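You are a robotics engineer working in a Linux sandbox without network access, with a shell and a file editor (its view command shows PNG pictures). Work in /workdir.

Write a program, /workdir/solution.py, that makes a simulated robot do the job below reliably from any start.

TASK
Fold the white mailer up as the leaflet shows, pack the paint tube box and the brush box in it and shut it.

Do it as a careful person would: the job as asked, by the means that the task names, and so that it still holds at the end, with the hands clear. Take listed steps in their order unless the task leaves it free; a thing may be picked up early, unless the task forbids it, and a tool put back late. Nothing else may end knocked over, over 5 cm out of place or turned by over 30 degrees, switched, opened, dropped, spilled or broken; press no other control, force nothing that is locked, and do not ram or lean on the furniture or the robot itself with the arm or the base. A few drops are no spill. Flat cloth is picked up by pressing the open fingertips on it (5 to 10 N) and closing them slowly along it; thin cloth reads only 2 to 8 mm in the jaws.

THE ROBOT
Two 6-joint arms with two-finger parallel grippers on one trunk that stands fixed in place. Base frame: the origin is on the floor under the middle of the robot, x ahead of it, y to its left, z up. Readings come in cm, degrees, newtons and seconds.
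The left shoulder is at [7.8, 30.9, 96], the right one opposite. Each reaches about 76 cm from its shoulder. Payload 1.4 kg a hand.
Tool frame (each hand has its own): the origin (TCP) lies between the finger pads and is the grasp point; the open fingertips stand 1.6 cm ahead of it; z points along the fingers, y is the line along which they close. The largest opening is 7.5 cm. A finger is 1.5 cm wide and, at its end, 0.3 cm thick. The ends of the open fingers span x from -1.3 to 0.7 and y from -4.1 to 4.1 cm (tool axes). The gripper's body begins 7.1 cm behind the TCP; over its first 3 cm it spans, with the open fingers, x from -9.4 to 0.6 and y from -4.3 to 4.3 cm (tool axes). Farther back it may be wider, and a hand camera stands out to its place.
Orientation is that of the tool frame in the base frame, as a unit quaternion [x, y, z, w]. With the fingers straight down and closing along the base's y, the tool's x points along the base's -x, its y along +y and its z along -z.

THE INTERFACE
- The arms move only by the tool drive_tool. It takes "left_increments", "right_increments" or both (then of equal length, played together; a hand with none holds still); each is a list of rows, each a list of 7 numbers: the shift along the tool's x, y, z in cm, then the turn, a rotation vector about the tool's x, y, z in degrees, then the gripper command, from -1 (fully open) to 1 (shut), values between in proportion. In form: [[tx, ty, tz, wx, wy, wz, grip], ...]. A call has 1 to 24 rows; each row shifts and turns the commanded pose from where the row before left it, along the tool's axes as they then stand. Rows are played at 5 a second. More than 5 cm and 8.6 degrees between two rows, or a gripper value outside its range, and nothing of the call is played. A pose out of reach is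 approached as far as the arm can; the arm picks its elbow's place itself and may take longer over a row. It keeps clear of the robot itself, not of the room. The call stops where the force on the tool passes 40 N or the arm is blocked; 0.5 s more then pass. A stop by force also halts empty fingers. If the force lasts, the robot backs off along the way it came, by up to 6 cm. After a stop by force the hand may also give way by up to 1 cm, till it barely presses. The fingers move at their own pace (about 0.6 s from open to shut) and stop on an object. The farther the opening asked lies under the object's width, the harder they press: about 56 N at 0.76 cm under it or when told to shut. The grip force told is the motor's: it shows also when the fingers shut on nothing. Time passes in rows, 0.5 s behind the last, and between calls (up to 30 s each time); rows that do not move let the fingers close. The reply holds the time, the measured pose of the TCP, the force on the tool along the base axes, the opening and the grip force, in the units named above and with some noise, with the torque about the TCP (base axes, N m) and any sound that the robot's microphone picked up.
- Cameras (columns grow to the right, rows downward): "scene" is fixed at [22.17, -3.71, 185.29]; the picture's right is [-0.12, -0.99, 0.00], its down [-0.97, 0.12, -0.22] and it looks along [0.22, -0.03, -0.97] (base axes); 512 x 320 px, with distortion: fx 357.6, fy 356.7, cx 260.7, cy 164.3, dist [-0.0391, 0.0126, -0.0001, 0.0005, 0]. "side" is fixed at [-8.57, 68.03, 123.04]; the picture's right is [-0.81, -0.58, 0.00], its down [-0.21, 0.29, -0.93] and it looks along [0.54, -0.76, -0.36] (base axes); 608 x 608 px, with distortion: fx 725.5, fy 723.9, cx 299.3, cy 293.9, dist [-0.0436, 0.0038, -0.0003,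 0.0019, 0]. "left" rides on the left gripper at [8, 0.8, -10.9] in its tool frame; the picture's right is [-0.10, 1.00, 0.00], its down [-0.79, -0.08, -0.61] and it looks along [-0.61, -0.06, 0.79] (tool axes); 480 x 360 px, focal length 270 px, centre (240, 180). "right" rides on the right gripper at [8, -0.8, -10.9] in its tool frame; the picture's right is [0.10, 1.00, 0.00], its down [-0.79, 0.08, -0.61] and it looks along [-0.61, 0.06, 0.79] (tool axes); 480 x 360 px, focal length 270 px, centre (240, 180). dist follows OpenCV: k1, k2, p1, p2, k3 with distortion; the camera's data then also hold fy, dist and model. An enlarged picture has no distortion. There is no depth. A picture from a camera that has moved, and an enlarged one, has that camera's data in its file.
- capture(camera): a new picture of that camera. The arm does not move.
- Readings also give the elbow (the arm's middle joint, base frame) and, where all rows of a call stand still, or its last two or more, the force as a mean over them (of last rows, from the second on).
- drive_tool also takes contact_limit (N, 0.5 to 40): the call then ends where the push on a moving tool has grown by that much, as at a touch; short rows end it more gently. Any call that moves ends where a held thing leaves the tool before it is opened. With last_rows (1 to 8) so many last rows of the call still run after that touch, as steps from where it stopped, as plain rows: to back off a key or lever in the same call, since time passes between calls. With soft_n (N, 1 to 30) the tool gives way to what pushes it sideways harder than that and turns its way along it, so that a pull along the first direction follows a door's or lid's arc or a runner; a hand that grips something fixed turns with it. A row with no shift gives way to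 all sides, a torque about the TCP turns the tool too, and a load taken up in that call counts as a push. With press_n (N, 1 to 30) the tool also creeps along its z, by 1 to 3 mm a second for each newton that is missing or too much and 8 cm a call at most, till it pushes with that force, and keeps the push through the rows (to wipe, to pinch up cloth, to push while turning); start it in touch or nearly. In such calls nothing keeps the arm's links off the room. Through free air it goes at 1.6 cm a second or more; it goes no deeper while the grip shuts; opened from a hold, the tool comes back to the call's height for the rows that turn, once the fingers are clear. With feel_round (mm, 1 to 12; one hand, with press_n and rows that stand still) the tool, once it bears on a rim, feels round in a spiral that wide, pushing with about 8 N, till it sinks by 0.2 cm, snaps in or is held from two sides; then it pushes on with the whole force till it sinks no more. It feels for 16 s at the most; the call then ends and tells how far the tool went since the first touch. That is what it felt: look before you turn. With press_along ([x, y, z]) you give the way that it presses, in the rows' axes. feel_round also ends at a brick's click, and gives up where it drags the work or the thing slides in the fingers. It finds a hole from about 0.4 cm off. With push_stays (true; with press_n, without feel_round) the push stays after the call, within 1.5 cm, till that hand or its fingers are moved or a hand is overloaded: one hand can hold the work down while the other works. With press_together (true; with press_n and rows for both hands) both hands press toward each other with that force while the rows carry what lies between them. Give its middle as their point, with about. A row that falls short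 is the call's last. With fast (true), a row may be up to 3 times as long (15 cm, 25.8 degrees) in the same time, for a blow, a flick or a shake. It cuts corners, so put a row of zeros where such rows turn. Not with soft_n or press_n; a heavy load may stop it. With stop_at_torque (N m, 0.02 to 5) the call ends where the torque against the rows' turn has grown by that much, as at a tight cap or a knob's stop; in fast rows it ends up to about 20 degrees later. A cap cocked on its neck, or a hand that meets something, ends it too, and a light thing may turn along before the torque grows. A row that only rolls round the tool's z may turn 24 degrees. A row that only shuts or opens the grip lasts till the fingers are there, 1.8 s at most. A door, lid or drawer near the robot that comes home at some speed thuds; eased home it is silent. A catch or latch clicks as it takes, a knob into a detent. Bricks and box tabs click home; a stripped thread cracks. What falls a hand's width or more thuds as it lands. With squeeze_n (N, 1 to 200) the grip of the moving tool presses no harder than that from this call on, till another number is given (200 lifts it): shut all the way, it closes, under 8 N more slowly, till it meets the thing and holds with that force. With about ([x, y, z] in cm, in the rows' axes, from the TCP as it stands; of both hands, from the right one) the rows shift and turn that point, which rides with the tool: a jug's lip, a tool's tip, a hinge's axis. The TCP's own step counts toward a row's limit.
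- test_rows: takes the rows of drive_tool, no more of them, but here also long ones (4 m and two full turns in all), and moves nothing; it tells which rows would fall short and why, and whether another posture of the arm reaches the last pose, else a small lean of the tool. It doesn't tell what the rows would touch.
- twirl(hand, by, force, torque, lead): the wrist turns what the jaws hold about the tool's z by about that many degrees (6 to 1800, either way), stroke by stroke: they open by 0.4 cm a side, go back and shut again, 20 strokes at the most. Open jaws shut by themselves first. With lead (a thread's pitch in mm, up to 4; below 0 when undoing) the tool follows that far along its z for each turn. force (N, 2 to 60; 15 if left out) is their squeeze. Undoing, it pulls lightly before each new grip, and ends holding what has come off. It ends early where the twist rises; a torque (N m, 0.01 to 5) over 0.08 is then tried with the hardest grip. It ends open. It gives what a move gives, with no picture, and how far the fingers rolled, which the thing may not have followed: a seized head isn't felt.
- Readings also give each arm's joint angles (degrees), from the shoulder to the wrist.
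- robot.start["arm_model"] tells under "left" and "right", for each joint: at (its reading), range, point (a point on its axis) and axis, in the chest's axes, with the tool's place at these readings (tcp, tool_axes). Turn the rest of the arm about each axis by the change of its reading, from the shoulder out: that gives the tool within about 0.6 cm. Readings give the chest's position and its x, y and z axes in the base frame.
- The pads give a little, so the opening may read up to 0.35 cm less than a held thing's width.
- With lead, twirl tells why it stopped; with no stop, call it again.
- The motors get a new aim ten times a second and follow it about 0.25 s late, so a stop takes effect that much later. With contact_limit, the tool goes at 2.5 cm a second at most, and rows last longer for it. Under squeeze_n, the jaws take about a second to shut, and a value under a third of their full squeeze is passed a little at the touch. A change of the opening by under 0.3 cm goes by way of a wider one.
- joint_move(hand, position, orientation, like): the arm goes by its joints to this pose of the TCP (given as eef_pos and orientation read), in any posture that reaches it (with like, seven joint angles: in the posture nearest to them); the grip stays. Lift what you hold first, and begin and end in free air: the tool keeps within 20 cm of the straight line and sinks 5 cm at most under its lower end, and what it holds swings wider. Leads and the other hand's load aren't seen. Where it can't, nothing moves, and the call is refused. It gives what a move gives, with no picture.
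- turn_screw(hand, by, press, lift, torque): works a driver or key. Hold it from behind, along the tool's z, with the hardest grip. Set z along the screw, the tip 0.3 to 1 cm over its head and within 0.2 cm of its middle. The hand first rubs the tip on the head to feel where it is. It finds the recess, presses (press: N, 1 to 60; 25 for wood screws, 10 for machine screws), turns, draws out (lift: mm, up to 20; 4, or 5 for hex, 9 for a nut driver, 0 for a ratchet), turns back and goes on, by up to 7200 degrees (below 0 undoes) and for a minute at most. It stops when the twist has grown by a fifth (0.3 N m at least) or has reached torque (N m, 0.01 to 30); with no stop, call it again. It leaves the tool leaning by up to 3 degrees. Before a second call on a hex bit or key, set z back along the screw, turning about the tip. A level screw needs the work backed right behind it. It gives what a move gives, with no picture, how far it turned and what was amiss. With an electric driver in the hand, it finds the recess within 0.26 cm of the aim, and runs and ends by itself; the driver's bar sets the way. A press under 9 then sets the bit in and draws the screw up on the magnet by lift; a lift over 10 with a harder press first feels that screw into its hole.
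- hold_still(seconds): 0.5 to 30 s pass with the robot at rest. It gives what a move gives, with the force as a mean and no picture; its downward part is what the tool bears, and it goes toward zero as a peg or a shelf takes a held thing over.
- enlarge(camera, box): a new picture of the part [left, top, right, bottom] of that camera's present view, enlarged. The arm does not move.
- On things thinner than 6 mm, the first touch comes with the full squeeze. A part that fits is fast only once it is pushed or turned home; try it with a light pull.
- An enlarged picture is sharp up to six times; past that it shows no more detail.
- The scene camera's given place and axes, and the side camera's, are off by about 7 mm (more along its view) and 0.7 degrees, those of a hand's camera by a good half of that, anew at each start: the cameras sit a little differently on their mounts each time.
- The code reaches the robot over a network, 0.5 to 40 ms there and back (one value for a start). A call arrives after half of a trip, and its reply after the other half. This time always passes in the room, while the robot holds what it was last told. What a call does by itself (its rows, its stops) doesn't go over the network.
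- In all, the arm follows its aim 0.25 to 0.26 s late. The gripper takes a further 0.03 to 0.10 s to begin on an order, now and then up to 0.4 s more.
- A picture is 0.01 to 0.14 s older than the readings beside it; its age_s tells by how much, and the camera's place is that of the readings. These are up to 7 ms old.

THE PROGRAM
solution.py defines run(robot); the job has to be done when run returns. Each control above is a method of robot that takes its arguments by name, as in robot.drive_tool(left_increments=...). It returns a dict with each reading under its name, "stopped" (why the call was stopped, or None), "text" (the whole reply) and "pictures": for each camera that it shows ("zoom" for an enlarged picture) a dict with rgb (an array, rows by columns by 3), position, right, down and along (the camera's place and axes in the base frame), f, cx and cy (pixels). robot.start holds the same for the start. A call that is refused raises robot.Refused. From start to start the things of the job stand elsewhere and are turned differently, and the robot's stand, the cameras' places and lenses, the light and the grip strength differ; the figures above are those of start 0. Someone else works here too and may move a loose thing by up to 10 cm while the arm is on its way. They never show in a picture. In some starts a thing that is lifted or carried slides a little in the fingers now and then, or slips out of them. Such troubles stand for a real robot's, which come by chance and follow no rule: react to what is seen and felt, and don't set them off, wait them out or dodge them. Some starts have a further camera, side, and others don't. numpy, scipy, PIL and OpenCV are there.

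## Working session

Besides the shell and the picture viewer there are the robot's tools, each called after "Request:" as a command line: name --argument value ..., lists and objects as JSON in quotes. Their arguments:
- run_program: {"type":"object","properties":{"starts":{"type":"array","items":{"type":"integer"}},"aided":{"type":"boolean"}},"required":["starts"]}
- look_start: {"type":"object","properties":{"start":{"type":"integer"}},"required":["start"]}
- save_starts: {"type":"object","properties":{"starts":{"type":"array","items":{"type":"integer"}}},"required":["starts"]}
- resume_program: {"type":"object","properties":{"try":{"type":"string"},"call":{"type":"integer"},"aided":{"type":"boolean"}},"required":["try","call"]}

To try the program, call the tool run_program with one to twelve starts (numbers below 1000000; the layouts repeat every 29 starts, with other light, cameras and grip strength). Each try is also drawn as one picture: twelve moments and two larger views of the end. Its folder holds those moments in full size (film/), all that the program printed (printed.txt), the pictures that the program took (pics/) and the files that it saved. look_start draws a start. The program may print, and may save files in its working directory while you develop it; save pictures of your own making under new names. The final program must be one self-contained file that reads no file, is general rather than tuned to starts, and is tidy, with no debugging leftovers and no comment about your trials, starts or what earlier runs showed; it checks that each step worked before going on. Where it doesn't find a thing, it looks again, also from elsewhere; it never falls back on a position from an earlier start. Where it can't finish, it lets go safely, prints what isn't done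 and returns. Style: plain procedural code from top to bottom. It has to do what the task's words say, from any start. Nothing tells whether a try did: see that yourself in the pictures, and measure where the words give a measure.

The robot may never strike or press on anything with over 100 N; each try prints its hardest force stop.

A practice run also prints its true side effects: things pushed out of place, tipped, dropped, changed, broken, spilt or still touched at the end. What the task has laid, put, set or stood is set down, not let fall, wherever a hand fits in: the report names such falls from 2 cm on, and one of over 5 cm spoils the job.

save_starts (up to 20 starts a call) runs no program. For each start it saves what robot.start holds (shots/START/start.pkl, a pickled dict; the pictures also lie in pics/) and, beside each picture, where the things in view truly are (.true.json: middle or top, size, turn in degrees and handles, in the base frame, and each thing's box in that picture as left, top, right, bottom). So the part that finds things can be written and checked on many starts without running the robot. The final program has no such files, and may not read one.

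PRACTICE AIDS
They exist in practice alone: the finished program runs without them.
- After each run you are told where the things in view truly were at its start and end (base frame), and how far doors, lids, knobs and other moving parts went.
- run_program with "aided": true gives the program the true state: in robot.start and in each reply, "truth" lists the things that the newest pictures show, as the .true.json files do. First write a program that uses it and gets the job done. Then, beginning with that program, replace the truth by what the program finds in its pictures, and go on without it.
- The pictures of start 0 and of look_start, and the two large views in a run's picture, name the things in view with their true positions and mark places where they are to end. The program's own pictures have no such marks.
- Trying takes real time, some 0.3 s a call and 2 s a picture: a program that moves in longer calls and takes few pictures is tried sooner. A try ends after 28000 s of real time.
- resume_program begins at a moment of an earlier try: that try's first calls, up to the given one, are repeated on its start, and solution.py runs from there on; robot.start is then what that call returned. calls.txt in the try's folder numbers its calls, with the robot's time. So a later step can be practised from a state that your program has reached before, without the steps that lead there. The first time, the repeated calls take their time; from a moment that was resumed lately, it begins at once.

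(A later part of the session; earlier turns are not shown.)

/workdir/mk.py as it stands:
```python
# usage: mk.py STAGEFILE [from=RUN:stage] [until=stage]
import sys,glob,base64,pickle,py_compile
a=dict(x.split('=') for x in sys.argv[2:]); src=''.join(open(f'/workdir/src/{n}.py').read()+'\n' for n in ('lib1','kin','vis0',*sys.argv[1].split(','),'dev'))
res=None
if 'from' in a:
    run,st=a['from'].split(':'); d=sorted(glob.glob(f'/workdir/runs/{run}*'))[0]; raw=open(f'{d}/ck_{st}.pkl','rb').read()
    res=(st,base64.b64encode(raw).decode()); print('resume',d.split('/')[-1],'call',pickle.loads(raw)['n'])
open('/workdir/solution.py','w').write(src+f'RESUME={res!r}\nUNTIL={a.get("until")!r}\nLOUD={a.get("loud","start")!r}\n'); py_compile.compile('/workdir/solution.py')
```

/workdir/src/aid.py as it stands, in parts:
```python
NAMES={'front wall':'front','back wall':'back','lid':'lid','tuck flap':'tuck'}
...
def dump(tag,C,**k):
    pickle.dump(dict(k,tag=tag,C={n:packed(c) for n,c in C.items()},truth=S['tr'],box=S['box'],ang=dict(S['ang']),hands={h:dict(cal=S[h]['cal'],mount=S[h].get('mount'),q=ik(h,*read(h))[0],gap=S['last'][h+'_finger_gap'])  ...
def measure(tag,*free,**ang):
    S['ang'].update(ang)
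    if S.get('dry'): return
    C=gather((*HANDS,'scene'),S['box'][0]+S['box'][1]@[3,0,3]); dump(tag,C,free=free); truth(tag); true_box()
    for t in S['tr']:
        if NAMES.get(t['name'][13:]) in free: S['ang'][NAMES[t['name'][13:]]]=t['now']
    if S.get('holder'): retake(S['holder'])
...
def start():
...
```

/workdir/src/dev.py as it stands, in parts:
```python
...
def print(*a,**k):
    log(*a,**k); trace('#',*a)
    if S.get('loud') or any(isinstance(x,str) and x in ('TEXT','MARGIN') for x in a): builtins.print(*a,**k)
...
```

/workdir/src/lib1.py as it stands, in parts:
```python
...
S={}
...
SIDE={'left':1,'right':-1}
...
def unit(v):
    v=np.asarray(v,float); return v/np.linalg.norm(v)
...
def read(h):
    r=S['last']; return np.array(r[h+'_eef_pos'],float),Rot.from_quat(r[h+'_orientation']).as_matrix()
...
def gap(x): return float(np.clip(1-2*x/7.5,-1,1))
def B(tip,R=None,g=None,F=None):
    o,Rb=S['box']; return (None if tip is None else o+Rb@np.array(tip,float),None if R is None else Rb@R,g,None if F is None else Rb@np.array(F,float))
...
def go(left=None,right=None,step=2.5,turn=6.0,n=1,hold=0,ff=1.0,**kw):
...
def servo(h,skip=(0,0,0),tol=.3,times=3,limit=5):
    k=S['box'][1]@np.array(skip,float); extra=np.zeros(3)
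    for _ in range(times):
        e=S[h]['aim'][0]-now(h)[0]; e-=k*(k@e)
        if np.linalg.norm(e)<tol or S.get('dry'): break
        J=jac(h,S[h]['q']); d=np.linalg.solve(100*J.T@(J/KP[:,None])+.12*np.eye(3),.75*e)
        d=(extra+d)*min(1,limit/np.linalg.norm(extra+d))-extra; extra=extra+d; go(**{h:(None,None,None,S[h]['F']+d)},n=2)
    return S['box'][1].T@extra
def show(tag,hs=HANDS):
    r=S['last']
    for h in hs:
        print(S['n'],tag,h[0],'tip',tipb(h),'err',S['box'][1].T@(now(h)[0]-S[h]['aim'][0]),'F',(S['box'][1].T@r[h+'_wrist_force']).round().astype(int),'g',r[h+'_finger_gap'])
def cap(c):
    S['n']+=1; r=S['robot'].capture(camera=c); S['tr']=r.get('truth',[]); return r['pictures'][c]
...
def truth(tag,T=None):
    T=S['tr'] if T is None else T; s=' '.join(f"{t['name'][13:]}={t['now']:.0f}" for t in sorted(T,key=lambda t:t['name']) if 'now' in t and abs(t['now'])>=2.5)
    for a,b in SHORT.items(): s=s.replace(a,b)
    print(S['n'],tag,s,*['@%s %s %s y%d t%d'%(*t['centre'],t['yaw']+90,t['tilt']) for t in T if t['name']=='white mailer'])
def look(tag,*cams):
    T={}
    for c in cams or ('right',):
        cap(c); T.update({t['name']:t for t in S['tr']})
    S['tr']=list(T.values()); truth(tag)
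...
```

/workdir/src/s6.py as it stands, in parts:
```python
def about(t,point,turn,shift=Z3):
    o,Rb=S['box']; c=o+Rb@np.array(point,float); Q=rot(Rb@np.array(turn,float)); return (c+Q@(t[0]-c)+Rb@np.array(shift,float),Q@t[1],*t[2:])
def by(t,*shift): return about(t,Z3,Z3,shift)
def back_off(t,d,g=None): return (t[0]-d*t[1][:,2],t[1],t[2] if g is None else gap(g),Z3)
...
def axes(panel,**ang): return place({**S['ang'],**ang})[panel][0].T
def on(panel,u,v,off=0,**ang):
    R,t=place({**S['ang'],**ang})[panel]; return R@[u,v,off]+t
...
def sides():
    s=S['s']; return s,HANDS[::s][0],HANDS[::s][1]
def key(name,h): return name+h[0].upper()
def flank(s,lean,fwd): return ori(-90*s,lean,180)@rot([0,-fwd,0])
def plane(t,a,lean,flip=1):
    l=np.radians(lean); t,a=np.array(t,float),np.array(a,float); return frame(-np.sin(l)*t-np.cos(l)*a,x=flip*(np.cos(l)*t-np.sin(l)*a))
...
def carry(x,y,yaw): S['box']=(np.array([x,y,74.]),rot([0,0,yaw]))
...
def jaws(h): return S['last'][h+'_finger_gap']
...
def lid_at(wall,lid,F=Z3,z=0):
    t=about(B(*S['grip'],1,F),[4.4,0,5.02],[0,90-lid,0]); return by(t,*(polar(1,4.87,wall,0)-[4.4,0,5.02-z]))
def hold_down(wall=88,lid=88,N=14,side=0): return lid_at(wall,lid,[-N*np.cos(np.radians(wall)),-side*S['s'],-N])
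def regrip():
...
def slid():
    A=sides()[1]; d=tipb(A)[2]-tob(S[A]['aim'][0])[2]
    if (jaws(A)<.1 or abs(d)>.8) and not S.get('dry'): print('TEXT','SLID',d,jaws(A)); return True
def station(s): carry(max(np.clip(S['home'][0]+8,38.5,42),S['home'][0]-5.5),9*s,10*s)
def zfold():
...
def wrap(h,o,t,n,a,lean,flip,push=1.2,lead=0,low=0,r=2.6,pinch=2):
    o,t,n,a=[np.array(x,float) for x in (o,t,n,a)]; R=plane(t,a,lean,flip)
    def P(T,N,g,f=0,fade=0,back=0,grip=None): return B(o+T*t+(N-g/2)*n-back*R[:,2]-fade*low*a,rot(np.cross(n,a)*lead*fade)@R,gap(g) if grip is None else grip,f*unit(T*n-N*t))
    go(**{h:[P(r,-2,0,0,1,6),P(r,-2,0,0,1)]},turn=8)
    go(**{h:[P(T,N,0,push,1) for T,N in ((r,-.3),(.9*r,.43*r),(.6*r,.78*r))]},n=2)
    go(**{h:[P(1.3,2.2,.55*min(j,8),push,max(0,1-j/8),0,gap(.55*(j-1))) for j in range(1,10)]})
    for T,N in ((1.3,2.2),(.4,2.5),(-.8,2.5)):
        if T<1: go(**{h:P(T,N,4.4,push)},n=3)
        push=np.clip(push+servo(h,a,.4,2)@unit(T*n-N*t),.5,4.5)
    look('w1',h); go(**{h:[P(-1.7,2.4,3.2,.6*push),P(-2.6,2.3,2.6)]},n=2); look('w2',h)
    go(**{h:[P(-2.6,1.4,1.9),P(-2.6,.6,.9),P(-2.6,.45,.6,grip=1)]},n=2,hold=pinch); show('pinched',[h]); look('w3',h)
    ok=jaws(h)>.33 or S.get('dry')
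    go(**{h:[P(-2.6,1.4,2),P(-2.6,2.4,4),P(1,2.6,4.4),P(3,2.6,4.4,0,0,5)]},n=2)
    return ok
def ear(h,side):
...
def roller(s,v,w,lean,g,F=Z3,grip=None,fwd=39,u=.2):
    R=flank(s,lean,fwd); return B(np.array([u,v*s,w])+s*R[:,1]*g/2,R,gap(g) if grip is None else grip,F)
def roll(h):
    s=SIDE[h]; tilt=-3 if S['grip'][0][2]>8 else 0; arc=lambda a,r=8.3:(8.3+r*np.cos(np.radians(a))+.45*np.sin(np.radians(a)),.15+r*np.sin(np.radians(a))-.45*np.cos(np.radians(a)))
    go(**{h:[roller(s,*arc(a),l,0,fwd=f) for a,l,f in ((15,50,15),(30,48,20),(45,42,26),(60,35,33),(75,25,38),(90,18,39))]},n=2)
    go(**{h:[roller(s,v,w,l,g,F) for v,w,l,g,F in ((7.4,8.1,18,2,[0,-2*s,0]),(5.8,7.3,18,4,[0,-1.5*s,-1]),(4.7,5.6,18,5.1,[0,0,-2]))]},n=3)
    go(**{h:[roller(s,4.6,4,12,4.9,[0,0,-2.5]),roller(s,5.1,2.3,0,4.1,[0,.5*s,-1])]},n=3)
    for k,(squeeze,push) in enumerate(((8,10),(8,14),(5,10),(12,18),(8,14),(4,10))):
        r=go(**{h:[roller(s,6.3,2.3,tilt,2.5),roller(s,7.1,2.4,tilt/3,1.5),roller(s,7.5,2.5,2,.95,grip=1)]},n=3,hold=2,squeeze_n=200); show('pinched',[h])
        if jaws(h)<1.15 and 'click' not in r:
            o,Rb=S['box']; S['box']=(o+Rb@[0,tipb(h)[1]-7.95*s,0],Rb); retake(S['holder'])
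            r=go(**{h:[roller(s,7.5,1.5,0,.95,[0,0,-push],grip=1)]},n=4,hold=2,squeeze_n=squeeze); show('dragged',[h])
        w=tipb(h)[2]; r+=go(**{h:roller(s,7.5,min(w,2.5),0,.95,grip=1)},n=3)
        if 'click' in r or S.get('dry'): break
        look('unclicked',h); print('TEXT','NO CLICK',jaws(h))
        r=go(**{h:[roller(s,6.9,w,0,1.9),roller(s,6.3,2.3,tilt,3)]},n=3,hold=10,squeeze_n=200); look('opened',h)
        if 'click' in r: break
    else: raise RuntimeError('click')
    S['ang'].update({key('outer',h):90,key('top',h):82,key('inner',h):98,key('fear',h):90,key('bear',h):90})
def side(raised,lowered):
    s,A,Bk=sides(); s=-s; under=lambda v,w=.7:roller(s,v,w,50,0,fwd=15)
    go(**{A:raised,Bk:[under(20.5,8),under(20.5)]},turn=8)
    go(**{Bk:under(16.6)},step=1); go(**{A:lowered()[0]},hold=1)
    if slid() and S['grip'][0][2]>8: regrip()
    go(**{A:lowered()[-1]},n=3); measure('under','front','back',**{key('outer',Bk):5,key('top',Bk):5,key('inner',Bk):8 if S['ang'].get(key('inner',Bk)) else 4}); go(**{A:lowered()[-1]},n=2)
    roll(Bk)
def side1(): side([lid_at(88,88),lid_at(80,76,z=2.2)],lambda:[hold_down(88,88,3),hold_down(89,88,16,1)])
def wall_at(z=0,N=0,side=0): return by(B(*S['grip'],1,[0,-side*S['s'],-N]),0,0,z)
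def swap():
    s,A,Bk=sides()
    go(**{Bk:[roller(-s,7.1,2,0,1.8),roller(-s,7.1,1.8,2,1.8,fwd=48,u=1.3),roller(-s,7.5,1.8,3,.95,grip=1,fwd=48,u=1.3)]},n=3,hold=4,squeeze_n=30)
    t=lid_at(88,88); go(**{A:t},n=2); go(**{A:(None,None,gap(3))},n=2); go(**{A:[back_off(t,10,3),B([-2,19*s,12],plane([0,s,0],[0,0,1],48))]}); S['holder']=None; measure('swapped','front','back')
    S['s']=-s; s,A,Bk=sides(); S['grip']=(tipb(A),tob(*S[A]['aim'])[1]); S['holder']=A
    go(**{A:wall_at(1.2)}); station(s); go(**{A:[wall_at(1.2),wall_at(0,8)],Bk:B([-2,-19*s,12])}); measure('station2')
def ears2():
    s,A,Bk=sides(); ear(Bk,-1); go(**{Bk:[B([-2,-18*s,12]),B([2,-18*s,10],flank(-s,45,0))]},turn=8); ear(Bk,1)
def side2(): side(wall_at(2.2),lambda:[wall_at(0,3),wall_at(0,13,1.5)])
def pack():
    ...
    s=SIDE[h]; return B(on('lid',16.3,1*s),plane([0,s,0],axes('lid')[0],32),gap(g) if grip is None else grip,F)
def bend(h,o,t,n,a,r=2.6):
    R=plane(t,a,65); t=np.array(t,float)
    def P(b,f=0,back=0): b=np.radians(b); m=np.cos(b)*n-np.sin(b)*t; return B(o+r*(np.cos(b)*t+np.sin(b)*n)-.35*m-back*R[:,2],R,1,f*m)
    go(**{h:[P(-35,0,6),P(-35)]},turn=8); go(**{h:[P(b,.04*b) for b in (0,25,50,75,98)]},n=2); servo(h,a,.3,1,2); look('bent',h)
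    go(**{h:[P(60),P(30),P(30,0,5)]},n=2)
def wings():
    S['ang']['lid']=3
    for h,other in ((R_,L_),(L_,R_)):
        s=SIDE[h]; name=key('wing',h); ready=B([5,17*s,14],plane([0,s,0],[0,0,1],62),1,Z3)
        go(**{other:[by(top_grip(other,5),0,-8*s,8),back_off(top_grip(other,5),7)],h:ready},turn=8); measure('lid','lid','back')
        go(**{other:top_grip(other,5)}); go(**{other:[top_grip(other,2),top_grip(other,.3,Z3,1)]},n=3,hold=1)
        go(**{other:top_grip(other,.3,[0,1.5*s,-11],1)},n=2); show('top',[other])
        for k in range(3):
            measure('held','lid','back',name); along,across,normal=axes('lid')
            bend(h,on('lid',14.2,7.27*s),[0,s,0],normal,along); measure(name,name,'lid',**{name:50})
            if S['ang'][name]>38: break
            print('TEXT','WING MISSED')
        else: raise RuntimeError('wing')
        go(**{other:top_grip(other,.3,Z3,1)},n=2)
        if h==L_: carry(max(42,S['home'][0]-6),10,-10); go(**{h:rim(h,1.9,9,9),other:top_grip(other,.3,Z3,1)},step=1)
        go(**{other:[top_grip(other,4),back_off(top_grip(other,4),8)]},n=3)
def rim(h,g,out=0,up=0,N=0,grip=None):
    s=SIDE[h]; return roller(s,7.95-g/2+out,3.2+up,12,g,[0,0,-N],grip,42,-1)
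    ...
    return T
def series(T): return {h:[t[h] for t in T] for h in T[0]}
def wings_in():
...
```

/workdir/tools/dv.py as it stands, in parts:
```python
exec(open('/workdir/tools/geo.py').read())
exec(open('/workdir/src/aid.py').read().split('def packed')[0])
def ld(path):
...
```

```bash
cd /workdir && cp src/s6.py src/s7.py && python3 - <<'E'
import re
s=open('src/s7.py').read()
def rep(a,b,n=1):
    global s
    assert s.count(a)>=1,a
    s=s.replace(a,b)
def between(a,b,new):
    global s
    i=s.index(a); j=s.index(b,i); s=s[:i]+new+s[j:]
between('def bend(','def wings(','''def bend(h,o,t,n,a):
    R=plane(t,a,65); t=np.array(t,float)
    def P(T,N,b=0,back=0): b=np.radians(b); return B(o+T*t+N*n-back*R[:,2],R,1,3*b*(np.cos(b)*n-np.sin(b)*t))
    go(**{h:[P(2.2,-1.8,0,6),P(2.2,-1.8)]},turn=8); go(**{h:[P(2.2,-.3),P(1.9,.7,25),P(1.3,1.5,50),P(.5,1.9,75),P(-.2,2,98)]},n=2); servo(h,a,.3,1,2); look('bent',h)
    go(**{h:[P(1.3,1.6),P(2.4,.9),P(2.4,.9,0,5)]},n=2)
''')
rep("carry(max(42,S['home'][0]-6),10,-10); go(**{h:rim(h,1.9,9,9),","carry(max(42,S['home'][0]-6),8,-8); go(**{h:rim(h,9,9),")
between('def rim(','def series(','''def rim(h,out=0,up=0,N=0,g=1.1):
    s=SIDE[h]; return roller(s,7.85+out-(g-1.1)/2,5.2+up,35,g,[0,0,-N],fwd=20,u=-1)
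def tuck_grip(h,lid,tuck,g=None,N=0):
    s=SIDE[h]; return B(on('tuck',20,2*s,lid=lid,tuck=tuck),plane([0,s,0],axes('tuck',lid=lid,tuck=tuck)[0],42),1 if g is None else gap(g),[0,0,-N])
def tuck():
    A,Bk=L_,R_
    go(**{A:rim(A,3,3),Bk:back_off(tuck_grip(Bk,3,0,5),5)},turn=8); measure('rim','lid','back','wingL','wingR')
    l=S['ang']['lid']; go(**{A:[rim(A,1.5,.4),rim(A,0,.4),rim(A,0,0,9)],Bk:tuck_grip(Bk,l,0,5)},n=3); show('rim',[A])
    go(**{Bk:[tuck_grip(Bk,l,0,2),tuck_grip(Bk,l,0)]},n=3,hold=1); show('tuck',[Bk])
    go(**{Bk:[tuck_grip(Bk,l,t,None,N) for l,t,N in ((-6,25,1),(-15,50,3),(-24,75,4),(-32,100,5),(-33,112,5.5))]},n=2,hold=2); show('bent',[Bk]); look('bent',A)
    go(**{Bk:[tuck_grip(Bk,-10,80,None,2),tuck_grip(Bk,18,52),tuck_grip(Bk,6,54)]},n=3); t=tuck_grip(Bk,6,54,3)
    go(**{Bk:[t,back_off(t,6),by(back_off(t,6),0,-3,3)]},n=3); measure('bent','lid','tuck','back',lid=6,tuck=54)
    go(**{A:rim(A,0,.2,0,2.2)},n=3); go(**{A:[rim(A,1.5,2,0,2.2),wing_tips(6,50,0,0,6)[A]],Bk:by(wing_tips(6,50,0,0,6)[Bk],0,0,3)},turn=8)
def wing_tips(lid,a,N=0,down=0,out=0):
    T={}
    for h,s in SIDE.items():
        R=flank(s,40,35); name=key('wing',h); p=on(name,15,(9.2+.25*np.clip((a-50)/50,0,1))*s,-.15,**{'lid':lid,name:a})
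        T[h]=B(p-.6*R[:,0]+[0,(.2+out)*s,0],R,1,[0,-N*s,-down])
    return T
''')
rep("def station(s): carry(max(np.clip(S['home'][0]+8,38.5,42),","def station(s,least=38.5): carry(max(np.clip(S['home'][0]+8,least,42),")
rep("go(**{A:wall_at(1.2)}); station(s);","go(**{A:wall_at(1.2)}); station(s,41);")
between("    for T,N in ((1.3,2.2),(.4,2.5),(-.8,2.5)):","    return ok",'''    for T,N,g in ((1.3,2.2,4.4),(.4,2.5,3.8),(-.8,2.6,2.8)):
        if T<1: go(**{h:P(T,N,g,push)},n=3)
        push=np.clip(push+servo(h,a,.4,2)@unit(T*n-N*t),.5,4.5)
    go(**{h:[P(-1.7,2.6,2.7,.6*push),P(-2.6,2.5,2.55),P(-2.6,1.6,1.7),P(-2.6,.8,.9),P(-2.6,.6,.6,grip=1)]},n=2,hold=pinch); show('pinched',[h])
    ok=jaws(h)>.33 or S.get('dry')
    go(**{h:[P(-2.6,1.7,1.7),P(-2.6,2.7,2.7),P(-.6,2.9,2.9),P(1,2.8,3.3),P(3,2.6,4.4,0,0,5)]},n=2)
''')
rep("""squeeze_n=200); show('pinched',[h])
        if jaws(h)<1.15""","""squeeze_n=200); show('pinched',[h])
        if k==0 and jaws(h)<.55 and not S.get('dry'):
            go(**{h:[roller(s,6.3,2.5,0,3),roller(s,6.3,8,10,3),roller(s,14,9,35,1,fwd=25)]},n=3); return False
        if jaws(h)<1.15""")
rep("key('fear',h):90,key('bear',h):90})\n","key('fear',h):90,key('bear',h):90}); return True\n")
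between("def side(raised","def wall_at",'''def side(raised,lowered):
    s,A,Bk=sides(); s=-s; under=lambda v,w=.7:roller(s,v,w,50,0,fwd=15)
    for k in range(3):
        go(**{A:raised(),Bk:[under(20.5,8),under(20.5)]},turn=8)
        go(**{Bk:under(16.6)},step=1); go(**{A:lowered()[0]},hold=1)
        if slid() and S['grip'][0][2]>8: regrip()
        go(**{A:lowered()[-1]},n=3); measure('under','front','back',**{key('outer',Bk):5,key('top',Bk):5,key('inner',Bk):8 if S['ang'].get(key('inner',Bk)) else 4}); go(**{A:lowered()[-1]},n=2)
        if roll(Bk): return
        print('TEXT','SIDE MISSED')
    raise RuntimeError('side')
def side1(): side(lambda:[lid_at(88,88),about(lid_at(80,76,z=2.7),[0,0,2.7],[-4*S['s'],0,0])],lambda:[hold_down(88,88,3),hold_down(89,88,16,1)])
''')
rep("def side2(): side(wall_at(2.2),","def side2(): side(lambda:about(wall_at(2.2),[0,7.5*S['s'],2.2],[-1.5*S['s'],0,0]),")
open('src/s7.py','w').write(s)
a=open('src/aid.py').read()
a=a.replace("""dump(tag,C,free=free); truth(tag)""","""T={t['name']:t for t in S['tr']}
    if 'side' in S['robot'].start['pictures'] and any(NAMES.get(k[13:]) is None or 1 for k in T) and set(free)-{NAMES.get(k[13:]) for k in T}: cap('side'); T.update({t['name']:t for t in S['tr']}); S['tr']=list(T.values())
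    dump(tag,C,free=free); truth(tag)""")
open('src/aid.py','w').write(a)
E
python3 mk.py aid,s7 loud=none && python3 tools/dry.py 0 2 7 11; ls shots/*/pics/000_side.png | cut -d/ -f2 | sort -n | tr '\n' ' '
```

```text
start 0 [41.1 -4.9] rows 1314 calls 223
   side2:0 hh 1.4 wrists
   close:11 reach -16.4 l [10, 78, 14, 104, 45, -88]
   close:26 reach -20.6 l [7, 74, 14, 109, 46, -91]
start 2 [48.6  7.9] rows 1313 calls 223
   crease:4 table 0.3 r
   crease:6 table 0.3 r
   close:11 reach -16.4 l [10, 78, 14, 104, 45, -88]
   close:26 reach -20.5 l [7, 75, 14, 108, 46, -91]
start 7 [28.4  5. ] rows 1337 calls 229
   side2:0 hh 1.2 wrists
   close:11 reach -16.4 l [10, 78, 14, 104, 45, -88]
   close:26 reach -20.6 l [7, 74, 14, 109, 46, -91]
start 11 [40.1 12. ] rows 1327 calls 224
   side2:0 hh 1.4 wrists
   close:11 reach -16.4 l [10, 78, 14, 104, 45, -88]
   close:26 reach -20.6 l [7, 74, 14, 109, 46, -91]
0 1 2 3 4 5 6 7 8 9 10 11 12 13 14 15 16 17 18 19 
```

```bash
cd /workdir && for v in "-6,0,[-F,0,0],45" "0,0,[-F,0,0],45" "0,0,[-F,0,0],58"; do sed -i -E "s/(stop=lambda off=0,F=0,z=0:astride\(A,hinge\+\[\.4\+off,0,z-\.9\],).*\)/\1$(echo $v | sed 's/\[/\\[/;s/\]/\\]/'))/" src/s7.py; grep "stop=lambda" src/s7.py; python3 mk.py aid,s7 loud=none && python3 tools/dry.py 0 2 | grep -v "side2\|crease"; done
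```

```text
    stop=lambda off=0,F=0,z=0:astride(A,hinge+[.4+off,0,z-.9],-6,0,[-F,0,0],45)
start 0 [41.1 -4.9] rows 1314 calls 223
start 2 [48.6  7.9] rows 1313 calls 223
    stop=lambda off=0,F=0,z=0:astride(A,hinge+[.4+off,0,z-.9],0,0,[-F,0,0],45)
start 0 [41.1 -4.9] rows 1314 calls 223
   close:23 hh 1.5 body/f-1_3
   close:25 hh 1.1 body/body
start 2 [48.6  7.9] rows 1313 calls 223
   close:23 hh 1.4 body/f-1_3
   close:25 hh 1.1 body/body
    stop=lambda off=0,F=0,z=0:astride(A,hinge+[.4+off,0,z-.9],0,0,[-F,0,0],58)
start 0 [41.1 -4.9] rows 1314 calls 223
start 2 [48.6  7.9] rows 1313 calls 223
```

```bash
cd /workdir && sed -i -E "s/z-\.9\],0,0,\[-F,0,0\],58\)/z-.9],-5,0,[-F,0,0],52)/" src/s7.py && python3 mk.py aid,s7 loud=none && python3 tools/dry.py 0 2
```

```text
start 0 [41.1 -4.9] rows 1314 calls 223
   side2:0 hh 1.4 wrists
start 2 [48.6  7.9] rows 1313 calls 223
   crease:4 table 0.3 r
   crease:6 table 0.3 r
```

Request:
run_program --starts '[0,2,7,11,4,15]' --aided true

```text
start 0: the program crashed; ended at 448 s after 355 calls; force stops 0; side effects: none; picture: runs/055_start0/film.png
truly, at the start (base frame, cm): white mailer middle [41.1, -4.9, 74.1], turned -91.0 degrees; paint tube box middle [55.9, -25.3, 76.0], turned -133.0 degrees; white mailer inside top [41.5, -4.9, 74.3], turned -91.0 degrees; brush box middle [56.6, 11.4, 75.5], turned -61.0 degrees; white mailer right inner wall middle [40.9, -21.2, 74.1], turned to 0.0 degrees (shut 90.0, open 0.0); white mailer left inner wall middle [41.3, 11.4, 74.1], turned to -0.0 degrees (shut 90.0, open 0.0); white mailer left wall top middle [41.2, 8.7, 74.1], turned to -0.0 degrees (shut 90.0, open 0.0); white mailer right wall top middle [40.9, -18.5, 74.1], turned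 to -0.0 degrees (shut 90.0, open 0.0)
truly, at the end (base frame, cm): white mailer middle [41.5, 10.1, 74.1], turned -101.0 degrees; paint tube box middle [39.7, 10.0, 76.3], turned -102.0 degrees; white mailer inside top [41.9, 10.0, 74.3], turned -101.0 degrees; brush box middle [42.8, 10.0, 75.8], turned -102.0 degrees; white mailer right lid wing middle [43.0, 1.5, 83.3], turned to 57.3 degrees (shut 90.0, open 0.0); white mailer left lid wing middle [46.1, 17.4, 83.3], turned to 61.5 degrees (shut 90.0, open 0.0); white mailer left wall top middle [43.1, 18.0, 79.0], turned to 91.7 degrees (shut 90.0, open 0.0); white mailer right wall top middle [39.9, 2.3, 79.1], turned to 80.0 degrees (shut 90.0, open 0.0); white mailer left outer wall middle [43.2, 18.3, 76.6], turned to 89.4 degrees (shut 90.0, open 0.0); white mailer right outer wall middle [39.8, 1.9, 76.6], turned to 89.5 degrees (shut 90.0, open 0.0); white mailer left front ear middle [40.4, 18.5, 76.6], turned to 89.2 degrees (shut 90.0, open 0.0); white mailer right inner wall middle [40.0, 2.6, 76.8], turned to 99.0 degrees (shut 90.0, open 0.0); white mailer right front ear middle [37.2, 2.8, 76.6], turned to 89.3 degrees (shut 90.0, open 0.0); white mailer left inner wall middle [43.0, 17.6, 76.7], turned to 87.4 degrees (shut 90.0, open 0.0); white mailer right back ear middle [42.5, 1.8, 76.5], turned to 89.3 degrees (shut 90.0, open 0.0); white mailer left back ear middle [45.7, 17.5, 76.5], turned to 89.3 degrees (shut 90.0, open 0.0)
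truly, parts that move: white mailer right inner wall turns from 90 (shut) to 0 (open) degrees: 0 at the start, 0 to 110.5 on the way, 99 at the end; white mailer left inner wall turns from 90 (shut) to 0 (open) degrees: -0 at the start, -0.1 to 112.9 on the way, 87.4 at the end; white mailer left wall top turns from 90 (shut) to 0 (open) degrees: -0 at the start, -0.1 to 94.8 on the way, 91.7 at the end; white mailer right wall top turns from 90 (shut) to 0 (open) degrees: -0 at the start, -0 to 96.2 on the way, 80 at the end; white mailer right front ear turns from 90 (shut) to 0 (open) degrees: -0 at the start, -2.3 to 172.1 on the way, 89.3 at the end; white mailer right outer wall turns from 90 (shut) to 0 (open) degrees: -0 at the start, -3.2 to 90.6 on the way, 89.5 at the end; white mailer front wall turns from 90 (shut) to 0 (open) degrees: 0 at the start, 0 to 143.8 on the way, 84.5 at the end; white mailer left front ear turns from 90 (shut) to 0 (open) degrees: -0 at the start, -15.3 to 172 on the way, 89.2 at the end
TEXT WING MISSED
TEXT WING MISSED
TEXT WINGS OUT
TEXT WINGS OUT
TEXT WINGS OUT
Traceback (most recent call last):
  File "solution.py", line 691, in run
    f(); checkpoint(f.__name__)
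    ~^^
  File "solution.py", line 640, in wings_in
    raise RuntimeError('wings in')
RuntimeError: wings in

start 2: the program crashed; ended at 473 s after 387 calls; force stops 1, the hardest at 40 N; side effects: none; picture: runs/055_start2/film.png
truly, at the start (base frame, cm): white mailer middle [48.6, 7.9, 74.1], turned -111.0 degrees; paint tube box middle [59.6, -8.8, 76.0], turned -159.0 degrees; white mailer inside top [48.9, 7.8, 74.3], turned -111.0 degrees; brush box middle [48.8, 35.7, 75.5], turned -42.0 degrees; white mailer left front ear middle [45.8, 19.5, 74.1], turned to -0.0 degrees (shut 90.0, open 0.0); white mailer front wall middle [42.2, 10.3, 74.1], turned to 0.0 degrees (shut 90.0, open 0.0); white mailer left outer wall middle [52.4, 18.0, 74.1], turned to -0.0 degrees (shut 90.0, open 0.0); white mailer left wall top middle [53.4, 20.6, 74.1], turned to -0.0 degrees (shut 90.0, open 0.0); white mailer left inner wall middle [54.3, 23.2, 74.1], turned to 0.0 degrees (shut 90.0, open 0.0); white mailer right front ear middle [38.8, 1.1, 74.1], turned to -0.0 degrees (shut 90.0, open 0.0); white mailer left back ear middle [58.3, 14.8, 74.1], turned to 0.0 degrees (shut 90.0, open 0.0); white mailer right outer wall middle [44.7, -2.2, 74.1], turned to -0.0 degrees (shut 90.0, open 0.0); white mailer back wall middle [55.0, 5.5, 74.1], turned to -0.0 degrees (shut 90.0, open 0.0); white mailer right wall top middle [43.8, -4.8, 74.1], turned to -0.0 degrees (shut 90.0, open 0.0); white mailer right inner wall middle [42.8, -7.3, 74.1], turned to -0.0 degrees (shut 90.0, open 0.0); white mailer right back ear middle [51.3, -3.6, 74.1], turned to 0.0 degrees (shut 90.0, open 0.0)
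truly, at the end (base frame, cm): white mailer middle [43.5, 4.7, 74.1], turned -97.0 degrees; paint tube box middle [42.2, 5.0, 76.3], turned -97.0 degrees; brush box middle [45.1, 5.5, 75.8], turned -97.0 degrees; white mailer left lid wing middle [47.8, 12.4, 83.4], turned to 56.5 degrees (shut 90.0, open 0.0); white mailer right lid wing middle [46.0, -3.8, 83.4], turned to 54.2 degrees (shut 90.0, open 0.0); white mailer left wall top middle [44.4, 12.7, 79.1], turned to 83.2 degrees (shut 90.0, open 0.0); white mailer right wall top middle [42.5, -3.3, 79.1], turned to 80.0 degrees (shut 90.0, open 0.0); white mailer left outer wall middle [44.4, 13.0, 76.6], turned to 89.4 degrees (shut 90.0, open 0.0); white mailer right outer wall middle [42.5, -3.6, 76.6], turned to 89.4 degrees (shut 90.0, open 0.0); white mailer right front ear middle [39.8, -2.9, 76.6], turned to 89.3 degrees (shut 90.0, open 0.0); white mailer left inner wall middle [44.3, 12.3, 76.8], turned to 95.9 degrees (shut 90.0, open 0.0); white mailer right inner wall middle [42.6, -2.9, 76.8], turned to 99.0 degrees (shut 90.0, open 0.0); white mailer left front ear middle [41.6, 13.0, 76.6], turned to 89.2 degrees (shut 90.0, open 0.0); white mailer left back ear middle [47.0, 12.4, 76.5], turned to 89.3 degrees (shut 90.0, open 0.0); white mailer right back ear middle [45.2, -3.5, 76.5], turned to 89.3 degrees (shut 90.0, open 0.0); white mailer lid middle [48.3, 4.2, 83.3], turned to -0.3 degrees (shut 90.0, open 0.0)
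truly, parts that move: white mailer left front ear turns from 90 (shut) to 0 (open) degrees: -0 at the start, -13 to 172 on the way, 89.2 at the end; white mailer front wall turns from 90 (shut) to 0 (open) degrees: 0 at the start, 0 to 142.7 on the way, 83.6 at the end; white mailer left outer wall turns from 90 (shut) to 0 (open) degrees: -0 at the start, -0 to 90.6 on the way, 89.4 at the end; white mailer left wall top turns from 90 (shut) to 0 (open) degrees: -0 at the start, -0.1 to 93.3 on the way, 83.2 at the end; white mailer left inner wall turns from 90 (shut) to 0 (open) degrees: 0 at the start, 0 to 113.6 on the way, 95.9 at the end; white mailer right front ear turns from 90 (shut) to 0 (open) degrees: -0 at the start, -1 to 172 on the way, 89.3 at the end; white mailer left back ear turns from 90 (shut) to 0 (open) degrees: 0 at the start, -1.2 to 172 on the way, 89.3 at the end; white mailer right outer wall turns from 90 (shut) to 0 (open) degrees: -0 at the start, -2.4 to 90.6 on the way, 89.4 at the end
33 TEXT ['stopped in row 8 (right hand): the force on the tool passed its limit at 40 N (the readings are from after the']
TEXT EAR MISSED
TEXT NO CLICK 0.94
TEXT WING MISSED
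TEXT WING MISSED
TEXT WING MISSED
TEXT WINGS OUT
TEXT WINGS OUT
TEXT WINGS OUT
Traceback (most recent call last):
  File "solution.py", line 691, in run
    f(); checkpoint(f.__name__)
    ~^^
  File "solution.py", line 640, in wings_in
    raise RuntimeError('wings in')
RuntimeError: wings in

start 7: the program crashed; ended at 457 s after 358 calls; force stops 0; side effects: none; picture: runs/055_start7/film.png
truly, at the start (base frame, cm): white mailer middle [28.4, 5.0, 74.1], turned -108.0 degrees; paint tube box middle [43.0, -14.7, 76.0], turned -134.0 degrees; white mailer inside top [28.8, 4.9, 74.3], turned -108.0 degrees; brush box middle [42.1, 26.5, 75.5], turned -48.0 degrees; white mailer left inner wall middle [33.5, 20.5, 74.1], turned to -0.0 degrees (shut 90.0, open 0.0); white mailer left wall top middle [32.7, 17.9, 74.1], turned to -0.0 degrees (shut 90.0, open 0.0); white mailer left outer wall middle [31.8, 15.2, 74.1], turned to -0.0 degrees (shut 90.0, open 0.0); white mailer left front ear middle [25.1, 16.4, 74.1], turned to -0.0 degrees (shut 90.0, open 0.0); white mailer left back ear middle [37.8, 12.2, 74.1], turned to 0.0 degrees (shut 90.0, open 0.0); white mailer left lid wing middle [44.1, 9.2, 74.1], turned to 0.0 degrees (shut 90.0, open 0.0); white mailer front wall middle [21.9, 7.1, 74.1], turned to 0.0 degrees (shut 90.0, open 0.0); white mailer back wall middle [34.9, 2.8, 74.1], turned to -0.0 degrees (shut 90.0, open 0.0); white mailer lid middle [41.3, 0.7, 74.1], turned to -0.0 degrees (shut 90.0, open 0.0); white mailer tuck flap middle [47.3, -1.3, 74.1], turned to -0.0 degrees (shut 90.0, open 0.0); white mailer right front ear middle [19.0, -2.3, 74.1], turned to -0.0 degrees (shut 90.0, open 0.0); white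 mailer right back ear middle [31.7, -6.5, 74.1], turned to 0.0 degrees (shut 90.0, open 0.0)
truly, at the end (base frame, cm): white mailer middle [41.0, 8.9, 74.1], turned -100.0 degrees; paint tube box middle [39.3, 9.0, 76.3], turned -99.0 degrees; white mailer inside top [41.4, 8.8, 74.3], turned -100.0 degrees; brush box middle [41.8, 9.1, 75.8], turned -101.0 degrees; white mailer left lid wing middle [45.9, 16.1, 83.4], turned to 64.5 degrees (shut 90.0, open 0.0); white mailer left wall top middle [42.3, 16.8, 79.0], turned to 94.1 degrees (shut 90.0, open 0.0); white mailer right lid wing middle [43.2, 0.3, 83.4], turned to 61.2 degrees (shut 90.0, open 0.0); white mailer right wall top middle [39.6, 1.0, 79.1], turned to 83.6 degrees (shut 90.0, open 0.0); white mailer left outer wall middle [42.4, 17.1, 76.6], turned to 89.4 degrees (shut 90.0, open 0.0); white mailer right outer wall middle [39.6, 0.6, 76.6], turned to 89.4 degrees (shut 90.0, open 0.0); white mailer right front ear middle [36.9, 1.4, 76.6], turned to 89.2 degrees (shut 90.0, open 0.0); white mailer left inner wall middle [42.3, 16.4, 76.6], turned to 85.1 degrees (shut 90.0, open 0.0); white mailer right inner wall middle [39.7, 1.3, 76.8], turned to 95.5 degrees (shut 90.0, open 0.0); white mailer left front ear middle [39.6, 17.2, 76.6], turned to 89.2 degrees (shut 90.0, open 0.0); white mailer left back ear middle [45.1, 16.3, 76.6], turned to 89.2 degrees (shut 90.0, open 0.0); white mailer right back ear middle [42.4, 0.5, 76.6], turned to 89.2 degrees (shut 90.0, open 0.0)
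truly, parts that move: white mailer left inner wall turns from 90 (shut) to 0 (open) degrees: -0 at the start, -0 to 110.9 on the way, 85.1 at the end; white mailer left wall top turns from 90 (shut) to 0 (open) degrees: -0 at the start, -0.9 to 96 on the way, 94.1 at the end; white mailer left outer wall turns from 90 (shut) to 0 (open) degrees: -0 at the start, -3.7 to 90.6 on the way, 89.4 at the end; white mailer left front ear turns from 90 (shut) to 0 (open) degrees: -0 at the start, -4.5 to 172.1 on the way, 89.2 at the end; white mailer left back ear turns from 90 (shut) to 0 (open) degrees: 0 at the start, -12.8 to 172.1 on the way, 89.2 at the end; white mailer left lid wing turns from 90 (shut) to 0 (open) degrees: 0 at the start, -0.2 to 118.8 on the way, 64.5 at the end; white mailer front wall turns from 90 (shut) to 0 (open) degrees: 0 at the start, -1.5 to 143.9 on the way, 84.5 at the end; white mailer back wall turns from 90 (shut) to 0 (open) degrees: -0 at the start, -0 to 142.3 on the way, 84.3 at the end
MARGIN right 1.4237089500838493 [ 26.9  54.   92.4  18.1  48.6 116.1]
MARGIN right 1.3549303259287484 [ 15.   47.4  94.3  33.1  46.9 100.5]
TEXT WING MISSED
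TEXT WING MISSED
TEXT WINGS OUT
TEXT WINGS OUT
TEXT WINGS OUT
Traceback (most recent call last):
  File "solution.py", line 691, in run
    f(); checkpoint(f.__name__)
    ~^^
  File "solution.py", line 640, in wings_in
    raise RuntimeError('wings in')
RuntimeError: wings in

start 11: the program crashed; ended at 396 s after 285 calls; force stops 0; side effects: mailer lid is still touched; mailer flap is still touched; picture: runs/055_start11/film.png
truly, at the start (base frame, cm): white mailer middle [40.1, 12.0, 74.1], turned -112.0 degrees; paint tube box middle [55.3, -7.1, 76.0], turned -143.0 degrees; white mailer inside top [40.5, 11.9, 74.3], turned -112.0 degrees; brush box middle [61.0, 30.0, 75.5], turned -63.0 degrees; white mailer left front ear middle [37.5, 23.6, 74.1], turned to -0.0 degrees (shut 90.0, open 0.0); white mailer left inner wall middle [46.2, 27.1, 74.1], turned to -0.0 degrees (shut 90.0, open 0.0); white mailer left wall top middle [45.1, 24.6, 74.1], turned to -0.0 degrees (shut 90.0, open 0.0); white mailer right inner wall middle [34.0, -3.1, 74.1], turned to 0.0 degrees (shut 90.0, open 0.0); white mailer left outer wall middle [44.1, 22.0, 74.1], turned to -0.0 degrees (shut 90.0, open 0.0); white mailer front wall middle [33.8, 14.6, 74.1], turned to 0.0 degrees (shut 90.0, open 0.0)
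truly, at the end (base frame, cm): white mailer middle [38.1, -2.3, 74.2], turned -101.0 degrees; paint tube box middle [54.6, -36.0, 74.6], turned -179.0 degrees; white mailer inside top [38.5, -2.3, 74.3], turned -101.0 degrees; brush box middle [39.2, -2.2, 75.8], turned -101.0 degrees; white mailer tuck flap middle [43.4, -3.3, 89.6], turned to -0.9 degrees (shut 90.0, open 0.0); white mailer lid middle [42.9, -3.2, 83.3], turned to -0.3 degrees (shut 90.0, open 0.0); white mailer right lid wing middle [41.1, -11.9, 83.3], turned to 4.7 degrees (shut 90.0, open 0.0); white mailer left lid wing middle [44.6, 5.6, 83.3], turned to 0.9 degrees (shut 90.0, open 0.0); white mailer back wall middle [42.5, -3.1, 76.6], turned to 86.6 degrees (shut 90.0, open 0.0); white mailer left wall top middle [39.6, 5.6, 79.1], turned to 79.4 degrees (shut 90.0, open 0.0); white mailer right wall top middle [36.6, -10.1, 79.1], turned to 82.0 degrees (shut 90.0, open 0.0); white mailer left back ear middle [42.2, 5.1, 76.5], turned to 89.3 degrees (shut 90.0, open 0.0); white mailer left inner wall middle [39.5, 5.2, 76.8], turned to 99.6 degrees (shut 90.0, open 0.0); white mailer right back ear middle [39.2, -10.6, 76.5], turned to 89.3 degrees (shut 90.0, open 0.0); white mailer left outer wall middle [39.6, 5.9, 76.6], turned to 89.5 degrees (shut 90.0, open 0.0); white mailer right outer wall middle [36.5, -10.5, 76.6], turned to 89.4 degrees (shut 90.0, open 0.0)
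truly, parts that move: white mailer left front ear turns from 90 (shut) to 0 (open) degrees: -0 at the start, -1 to 172 on the way, 89.3 at the end; white mailer left inner wall turns from 90 (shut) to 0 (open) degrees: -0 at the start, -0.5 to 111.3 on the way, 99.6 at the end; white mailer left wall top turns from 90 (shut) to 0 (open) degrees: -0 at the start, -0 to 97.8 on the way, 79.4 at the end; white mailer right inner wall turns from 90 (shut) to 0 (open) degrees: 0 at the start, 0 to 113.8 on the way, 97 at the end; white mailer left outer wall turns from 90 (shut) to 0 (open) degrees: -0 at the start, -2.8 to 90.5 on the way, 89.5 at the end; white mailer front wall turns from 90 (shut) to 0 (open) degrees: 0 at the start, -1.2 to 141.5 on the way, 87.9 at the end; white mailer right front ear turns from 90 (shut) to 0 (open) degrees: -0 at the start, -10.3 to 172.1 on the way, 89.3 at the end; white mailer right wall top turns from 90 (shut) to 0 (open) degrees: -0 at the start, -0 to 91.2 on the way, 82 at the end
TEXT NO CLICK 0.88
TEXT EAR MISSED
TEXT WING MISSED
TEXT WING MISSED
TEXT WING MISSED
Traceback (most recent call last):
  File "solution.py", line 691, in run
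    f(); checkpoint(f.__name__)
    ~^^
  File "solution.py", line 606, in wings
    else: raise RuntimeError('wing')
          ^^^^^^^^^^^^^^^^^^^^^^^^^^
RuntimeError: wing

start 4: the program crashed; ended at 481 s after 372 calls; force stops 0; side effects: none; picture: runs/055_start4/film.png
truly, at the start (base frame, cm): white mailer middle [32.0, 8.4, 74.1], turned -80.0 degrees; paint tube box middle [50.8, -8.7, 76.0], turned -134.0 degrees; white mailer inside top [32.4, 8.5, 74.3], turned -80.0 degrees; brush box middle [40.5, 28.4, 75.5], turned -17.0 degrees; white mailer left wall top middle [29.6, 21.8, 74.1], turned to -0.0 degrees (shut 90.0, open 0.0); white mailer left inner wall middle [29.1, 24.5, 74.1], turned to -0.0 degrees (shut 90.0, open 0.0); white mailer left outer wall middle [30.1, 19.1, 74.1], turned to -0.0 degrees (shut 90.0, open 0.0); white mailer left back ear middle [36.8, 19.3, 74.1], turned to 0.0 degrees (shut 90.0, open 0.0); white mailer left front ear middle [23.7, 17.0, 74.1], turned to -0.0 degrees (shut 90.0, open 0.0); white mailer left lid wing middle [43.8, 19.6, 74.1], turned to 0.0 degrees (shut 90.0, open 0.0); white mailer back wall middle [38.7, 9.6, 74.1], turned to -0.0 degrees (shut 90.0, open 0.0); white mailer front wall middle [25.2, 7.3, 74.1], turned to 0.0 degrees (shut 90.0, open 0.0); white mailer lid middle [45.3, 10.8, 74.1], turned to -0.0 degrees (shut 90.0, open 0.0); white mailer tuck flap middle [51.5, 11.9, 74.1], turned to -0.0 degrees (shut 90.0, open 0.0); white mailer right back ear middle [40.3, -0.1, 74.1], turned to 0.0 degrees (shut 90.0, open 0.0); white mailer right outer wall middle [33.8, -2.2, 74.1], turned to -0.0 degrees (shut 90.0, open 0.0)
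truly, at the end (base frame, cm): white mailer middle [40.2, 9.1, 74.1], turned -101.0 degrees; paint tube box middle [38.9, 9.4, 76.3], turned -100.0 degrees; white mailer inside top [40.6, 9.1, 74.3], turned -101.0 degrees; brush box middle [41.2, 9.1, 75.8], turned -101.0 degrees; white mailer left wall top middle [41.7, 17.0, 79.1], turned to 82.6 degrees (shut 90.0, open 0.0); white mailer right wall top middle [38.7, 1.3, 79.1], turned to 79.5 degrees (shut 90.0, open 0.0); white mailer left lid wing middle [45.9, 16.2, 83.4], turned to 63.7 degrees (shut 90.0, open 0.0); white mailer right lid wing middle [43.0, 0.3, 83.4], turned to 56.5 degrees (shut 90.0, open 0.0); white mailer left outer wall middle [41.8, 17.4, 76.6], turned to 89.3 degrees (shut 90.0, open 0.0); white mailer left front ear middle [38.8, 17.6, 76.7], turned to 89.2 degrees (shut 90.0, open 0.0); white mailer right outer wall middle [38.7, 0.9, 76.6], turned to 89.4 degrees (shut 90.0, open 0.0); white mailer left inner wall middle [41.7, 16.7, 76.8], turned to 96.5 degrees (shut 90.0, open 0.0); white mailer right front ear middle [35.8, 1.8, 76.7], turned to 89.2 degrees (shut 90.0, open 0.0); white mailer right inner wall middle [38.8, 1.6, 76.8], turned to 99.5 degrees (shut 90.0, open 0.0); white mailer left back ear middle [44.6, 16.5, 76.7], turned to 89.2 degrees (shut 90.0, open 0.0); white mailer right back ear middle [41.6, 0.7, 76.7], turned to 89.2 degrees (shut 90.0, open 0.0)
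truly, parts that move: white mailer left wall top turns from 90 (shut) to 0 (open) degrees: -0 at the start, -0.1 to 86.6 on the way, 82.6 at the end; white mailer left inner wall turns from 90 (shut) to 0 (open) degrees: -0 at the start, -0.1 to 114 on the way, 96.5 at the end; white mailer left outer wall turns from 90 (shut) to 0 (open) degrees: -0 at the start, -0 to 90.9 on the way, 89.3 at the end; white mailer left back ear turns from 90 (shut) to 0 (open) degrees: 0 at the start, -1.2 to 172 on the way, 89.2 at the end; white mailer left front ear turns from 90 (shut) to 0 (open) degrees: -0 at the start, -13.2 to 172 on the way, 89.2 at the end; white mailer left lid wing turns from 90 (shut) to 0 (open) degrees: 0 at the start, 0 to 119.5 on the way, 63.7 at the end; white mailer back wall turns from 90 (shut) to 0 (open) degrees: -0 at the start, -0.2 to 141.4 on the way, 80.7 at the end; white mailer front wall turns from 90 (shut) to 0 (open) degrees: 0 at the start, 0 to 142.8 on the way, 80.7 at the end
TEXT EAR MISSED
TEXT WING MISSED
TEXT WING MISSED
TEXT WINGS OUT
TEXT WINGS OUT
TEXT WINGS OUT
Traceback (most recent call last):
  File "solution.py", line 691, in run
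    f(); checkpoint(f.__name__)
    ~^^
  File "solution.py", line 640, in wings_in
    raise RuntimeError('wings in')
RuntimeError: wings in

start 15: the program crashed; ended at 422 s after 324 calls; force stops 0; side effects: mailer lid is still touched; mailer flap is still touched; picture: runs/055_start15/film.png
truly, at the start (base frame, cm): white mailer middle [49.0, 3.8, 74.1], turned -89.0 degrees; paint tube box middle [65.3, -13.3, 76.0], turned -121.0 degrees; white mailer inside top [49.4, 3.8, 74.3], turned -89.0 degrees; brush box middle [56.9, 25.9, 75.5], turned -45.0 degrees; white mailer right front ear middle [42.5, -6.1, 74.1], turned to -0.0 degrees (shut 90.0, open 0.0); white mailer right inner wall middle [49.2, -12.5, 74.1], turned to 0.0 degrees (shut 90.0, open 0.0); white mailer right wall top middle [49.2, -9.8, 74.1], turned to -0.0 degrees (shut 90.0, open 0.0); white mailer right outer wall middle [49.2, -7.0, 74.1], turned to -0.0 degrees (shut 90.0, open 0.0); white mailer front wall middle [42.2, 3.7, 74.1], turned to 0.0 degrees (shut 90.0, open 0.0); white mailer right back ear middle [55.8, -6.0, 74.1], turned to 0.0 degrees (shut 90.0, open 0.0); white mailer left front ear middle [42.2, 13.5, 74.1], turned to -0.0 degrees (shut 90.0, open 0.0); white mailer back wall middle [55.9, 3.9, 74.1], turned to -0.0 degrees (shut 90.0, open 0.0); white mailer left outer wall middle [48.9, 14.6, 74.1], turned to -0.0 degrees (shut 90.0, open 0.0); white mailer right lid wing middle [62.7, -5.0, 74.1], turned to 0.0 degrees (shut 90.0, open 0.0); white mailer left wall top middle [48.9, 17.4, 74.1], turned to -0.0 degrees (shut 90.0, open 0.0); white mailer lid middle [62.6, 3.9, 74.1], turned to -0.0 degrees (shut 90.0, open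 0.0)
truly, at the end (base frame, cm): white mailer middle [40.6, 0.1, 74.2], turned -90.0 degrees; paint tube box middle [39.4, -0.8, 76.3], turned -92.0 degrees; white mailer inside top [41.0, 0.1, 74.3], turned -90.0 degrees; brush box middle [42.1, 0.7, 75.8], turned -86.0 degrees; white mailer tuck flap middle [45.1, 0.1, 89.6], turned to -1.0 degrees (shut 90.0, open 0.0); white mailer lid middle [45.0, 0.1, 83.3], turned to -1.8 degrees (shut 90.0, open 0.0); white mailer right lid wing middle [43.7, -8.1, 83.3], turned to 51.6 degrees (shut 90.0, open 0.0); white mailer left lid wing middle [44.3, 8.9, 83.3], turned to 19.8 degrees (shut 90.0, open 0.0); white mailer back wall middle [45.0, 0.1, 76.6], turned to 91.2 degrees (shut 90.0, open 0.0); white mailer right wall top middle [40.7, -7.9, 79.1], turned to 81.6 degrees (shut 90.0, open 0.0); white mailer left wall top middle [40.6, 8.1, 79.1], turned to 79.4 degrees (shut 90.0, open 0.0); white mailer right inner wall middle [40.7, -7.5, 76.8], turned to 97.5 degrees (shut 90.0, open 0.0); white mailer left outer wall middle [40.6, 8.5, 76.6], turned to 89.5 degrees (shut 90.0, open 0.0); white mailer right outer wall middle [40.7, -8.2, 76.6], turned to 89.5 degrees (shut 90.0, open 0.0); white mailer left inner wall middle [40.6, 7.8, 76.8], turned to 99.6 degrees (shut 90.0, open 0.0); white mailer right front ear middle [37.8, -7.9, 76.6], turned to 89.3 degrees (shut 90.0, open 0.0)
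truly, parts that move: white mailer right front ear turns from 90 (shut) to 0 (open) degrees: -0 at the start, -9.5 to 172 on the way, 89.3 at the end; white mailer right inner wall turns from 90 (shut) to 0 (open) degrees: 0 at the start, -0.1 to 114.2 on the way, 97.5 at the end; white mailer right wall top turns from 90 (shut) to 0 (open) degrees: -0 at the start, -0.1 to 91.5 on the way, 81.6 at the end; white mailer right outer wall turns from 90 (shut) to 0 (open) degrees: -0 at the start, -0 to 90.4 on the way, 89.5 at the end; white mailer front wall turns from 90 (shut) to 0 (open) degrees: 0 at the start, 0 to 141.1 on the way, 83.1 at the end; white mailer right back ear turns from 90 (shut) to 0 (open) degrees: 0 at the start, -1.2 to 172 on the way, 89.3 at the end; white mailer left front ear turns from 90 (shut) to 0 (open) degrees: -0 at the start, -0.9 to 172 on the way, 89.3 at the end; white mailer back wall turns from 90 (shut) to 0 (open) degrees: -0 at the start, -0.3 to 140.7 on the way, 91.2 at the end
TEXT NO CLICK 0.87
TEXT EAR MISSED
TEXT WING MISSED
TEXT WING MISSED
TEXT WING MISSED
TEXT WING MISSED
Traceback (most recent call last):
  File "solution.py", line 691, in run
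    f(); checkpoint(f.__name__)
    ~^^
  File "solution.py", line 606, in wings
    else: raise RuntimeError('wing')
          ^^^^^^^^^^^^^^^^^^^^^^^^^^
RuntimeError: wing
```

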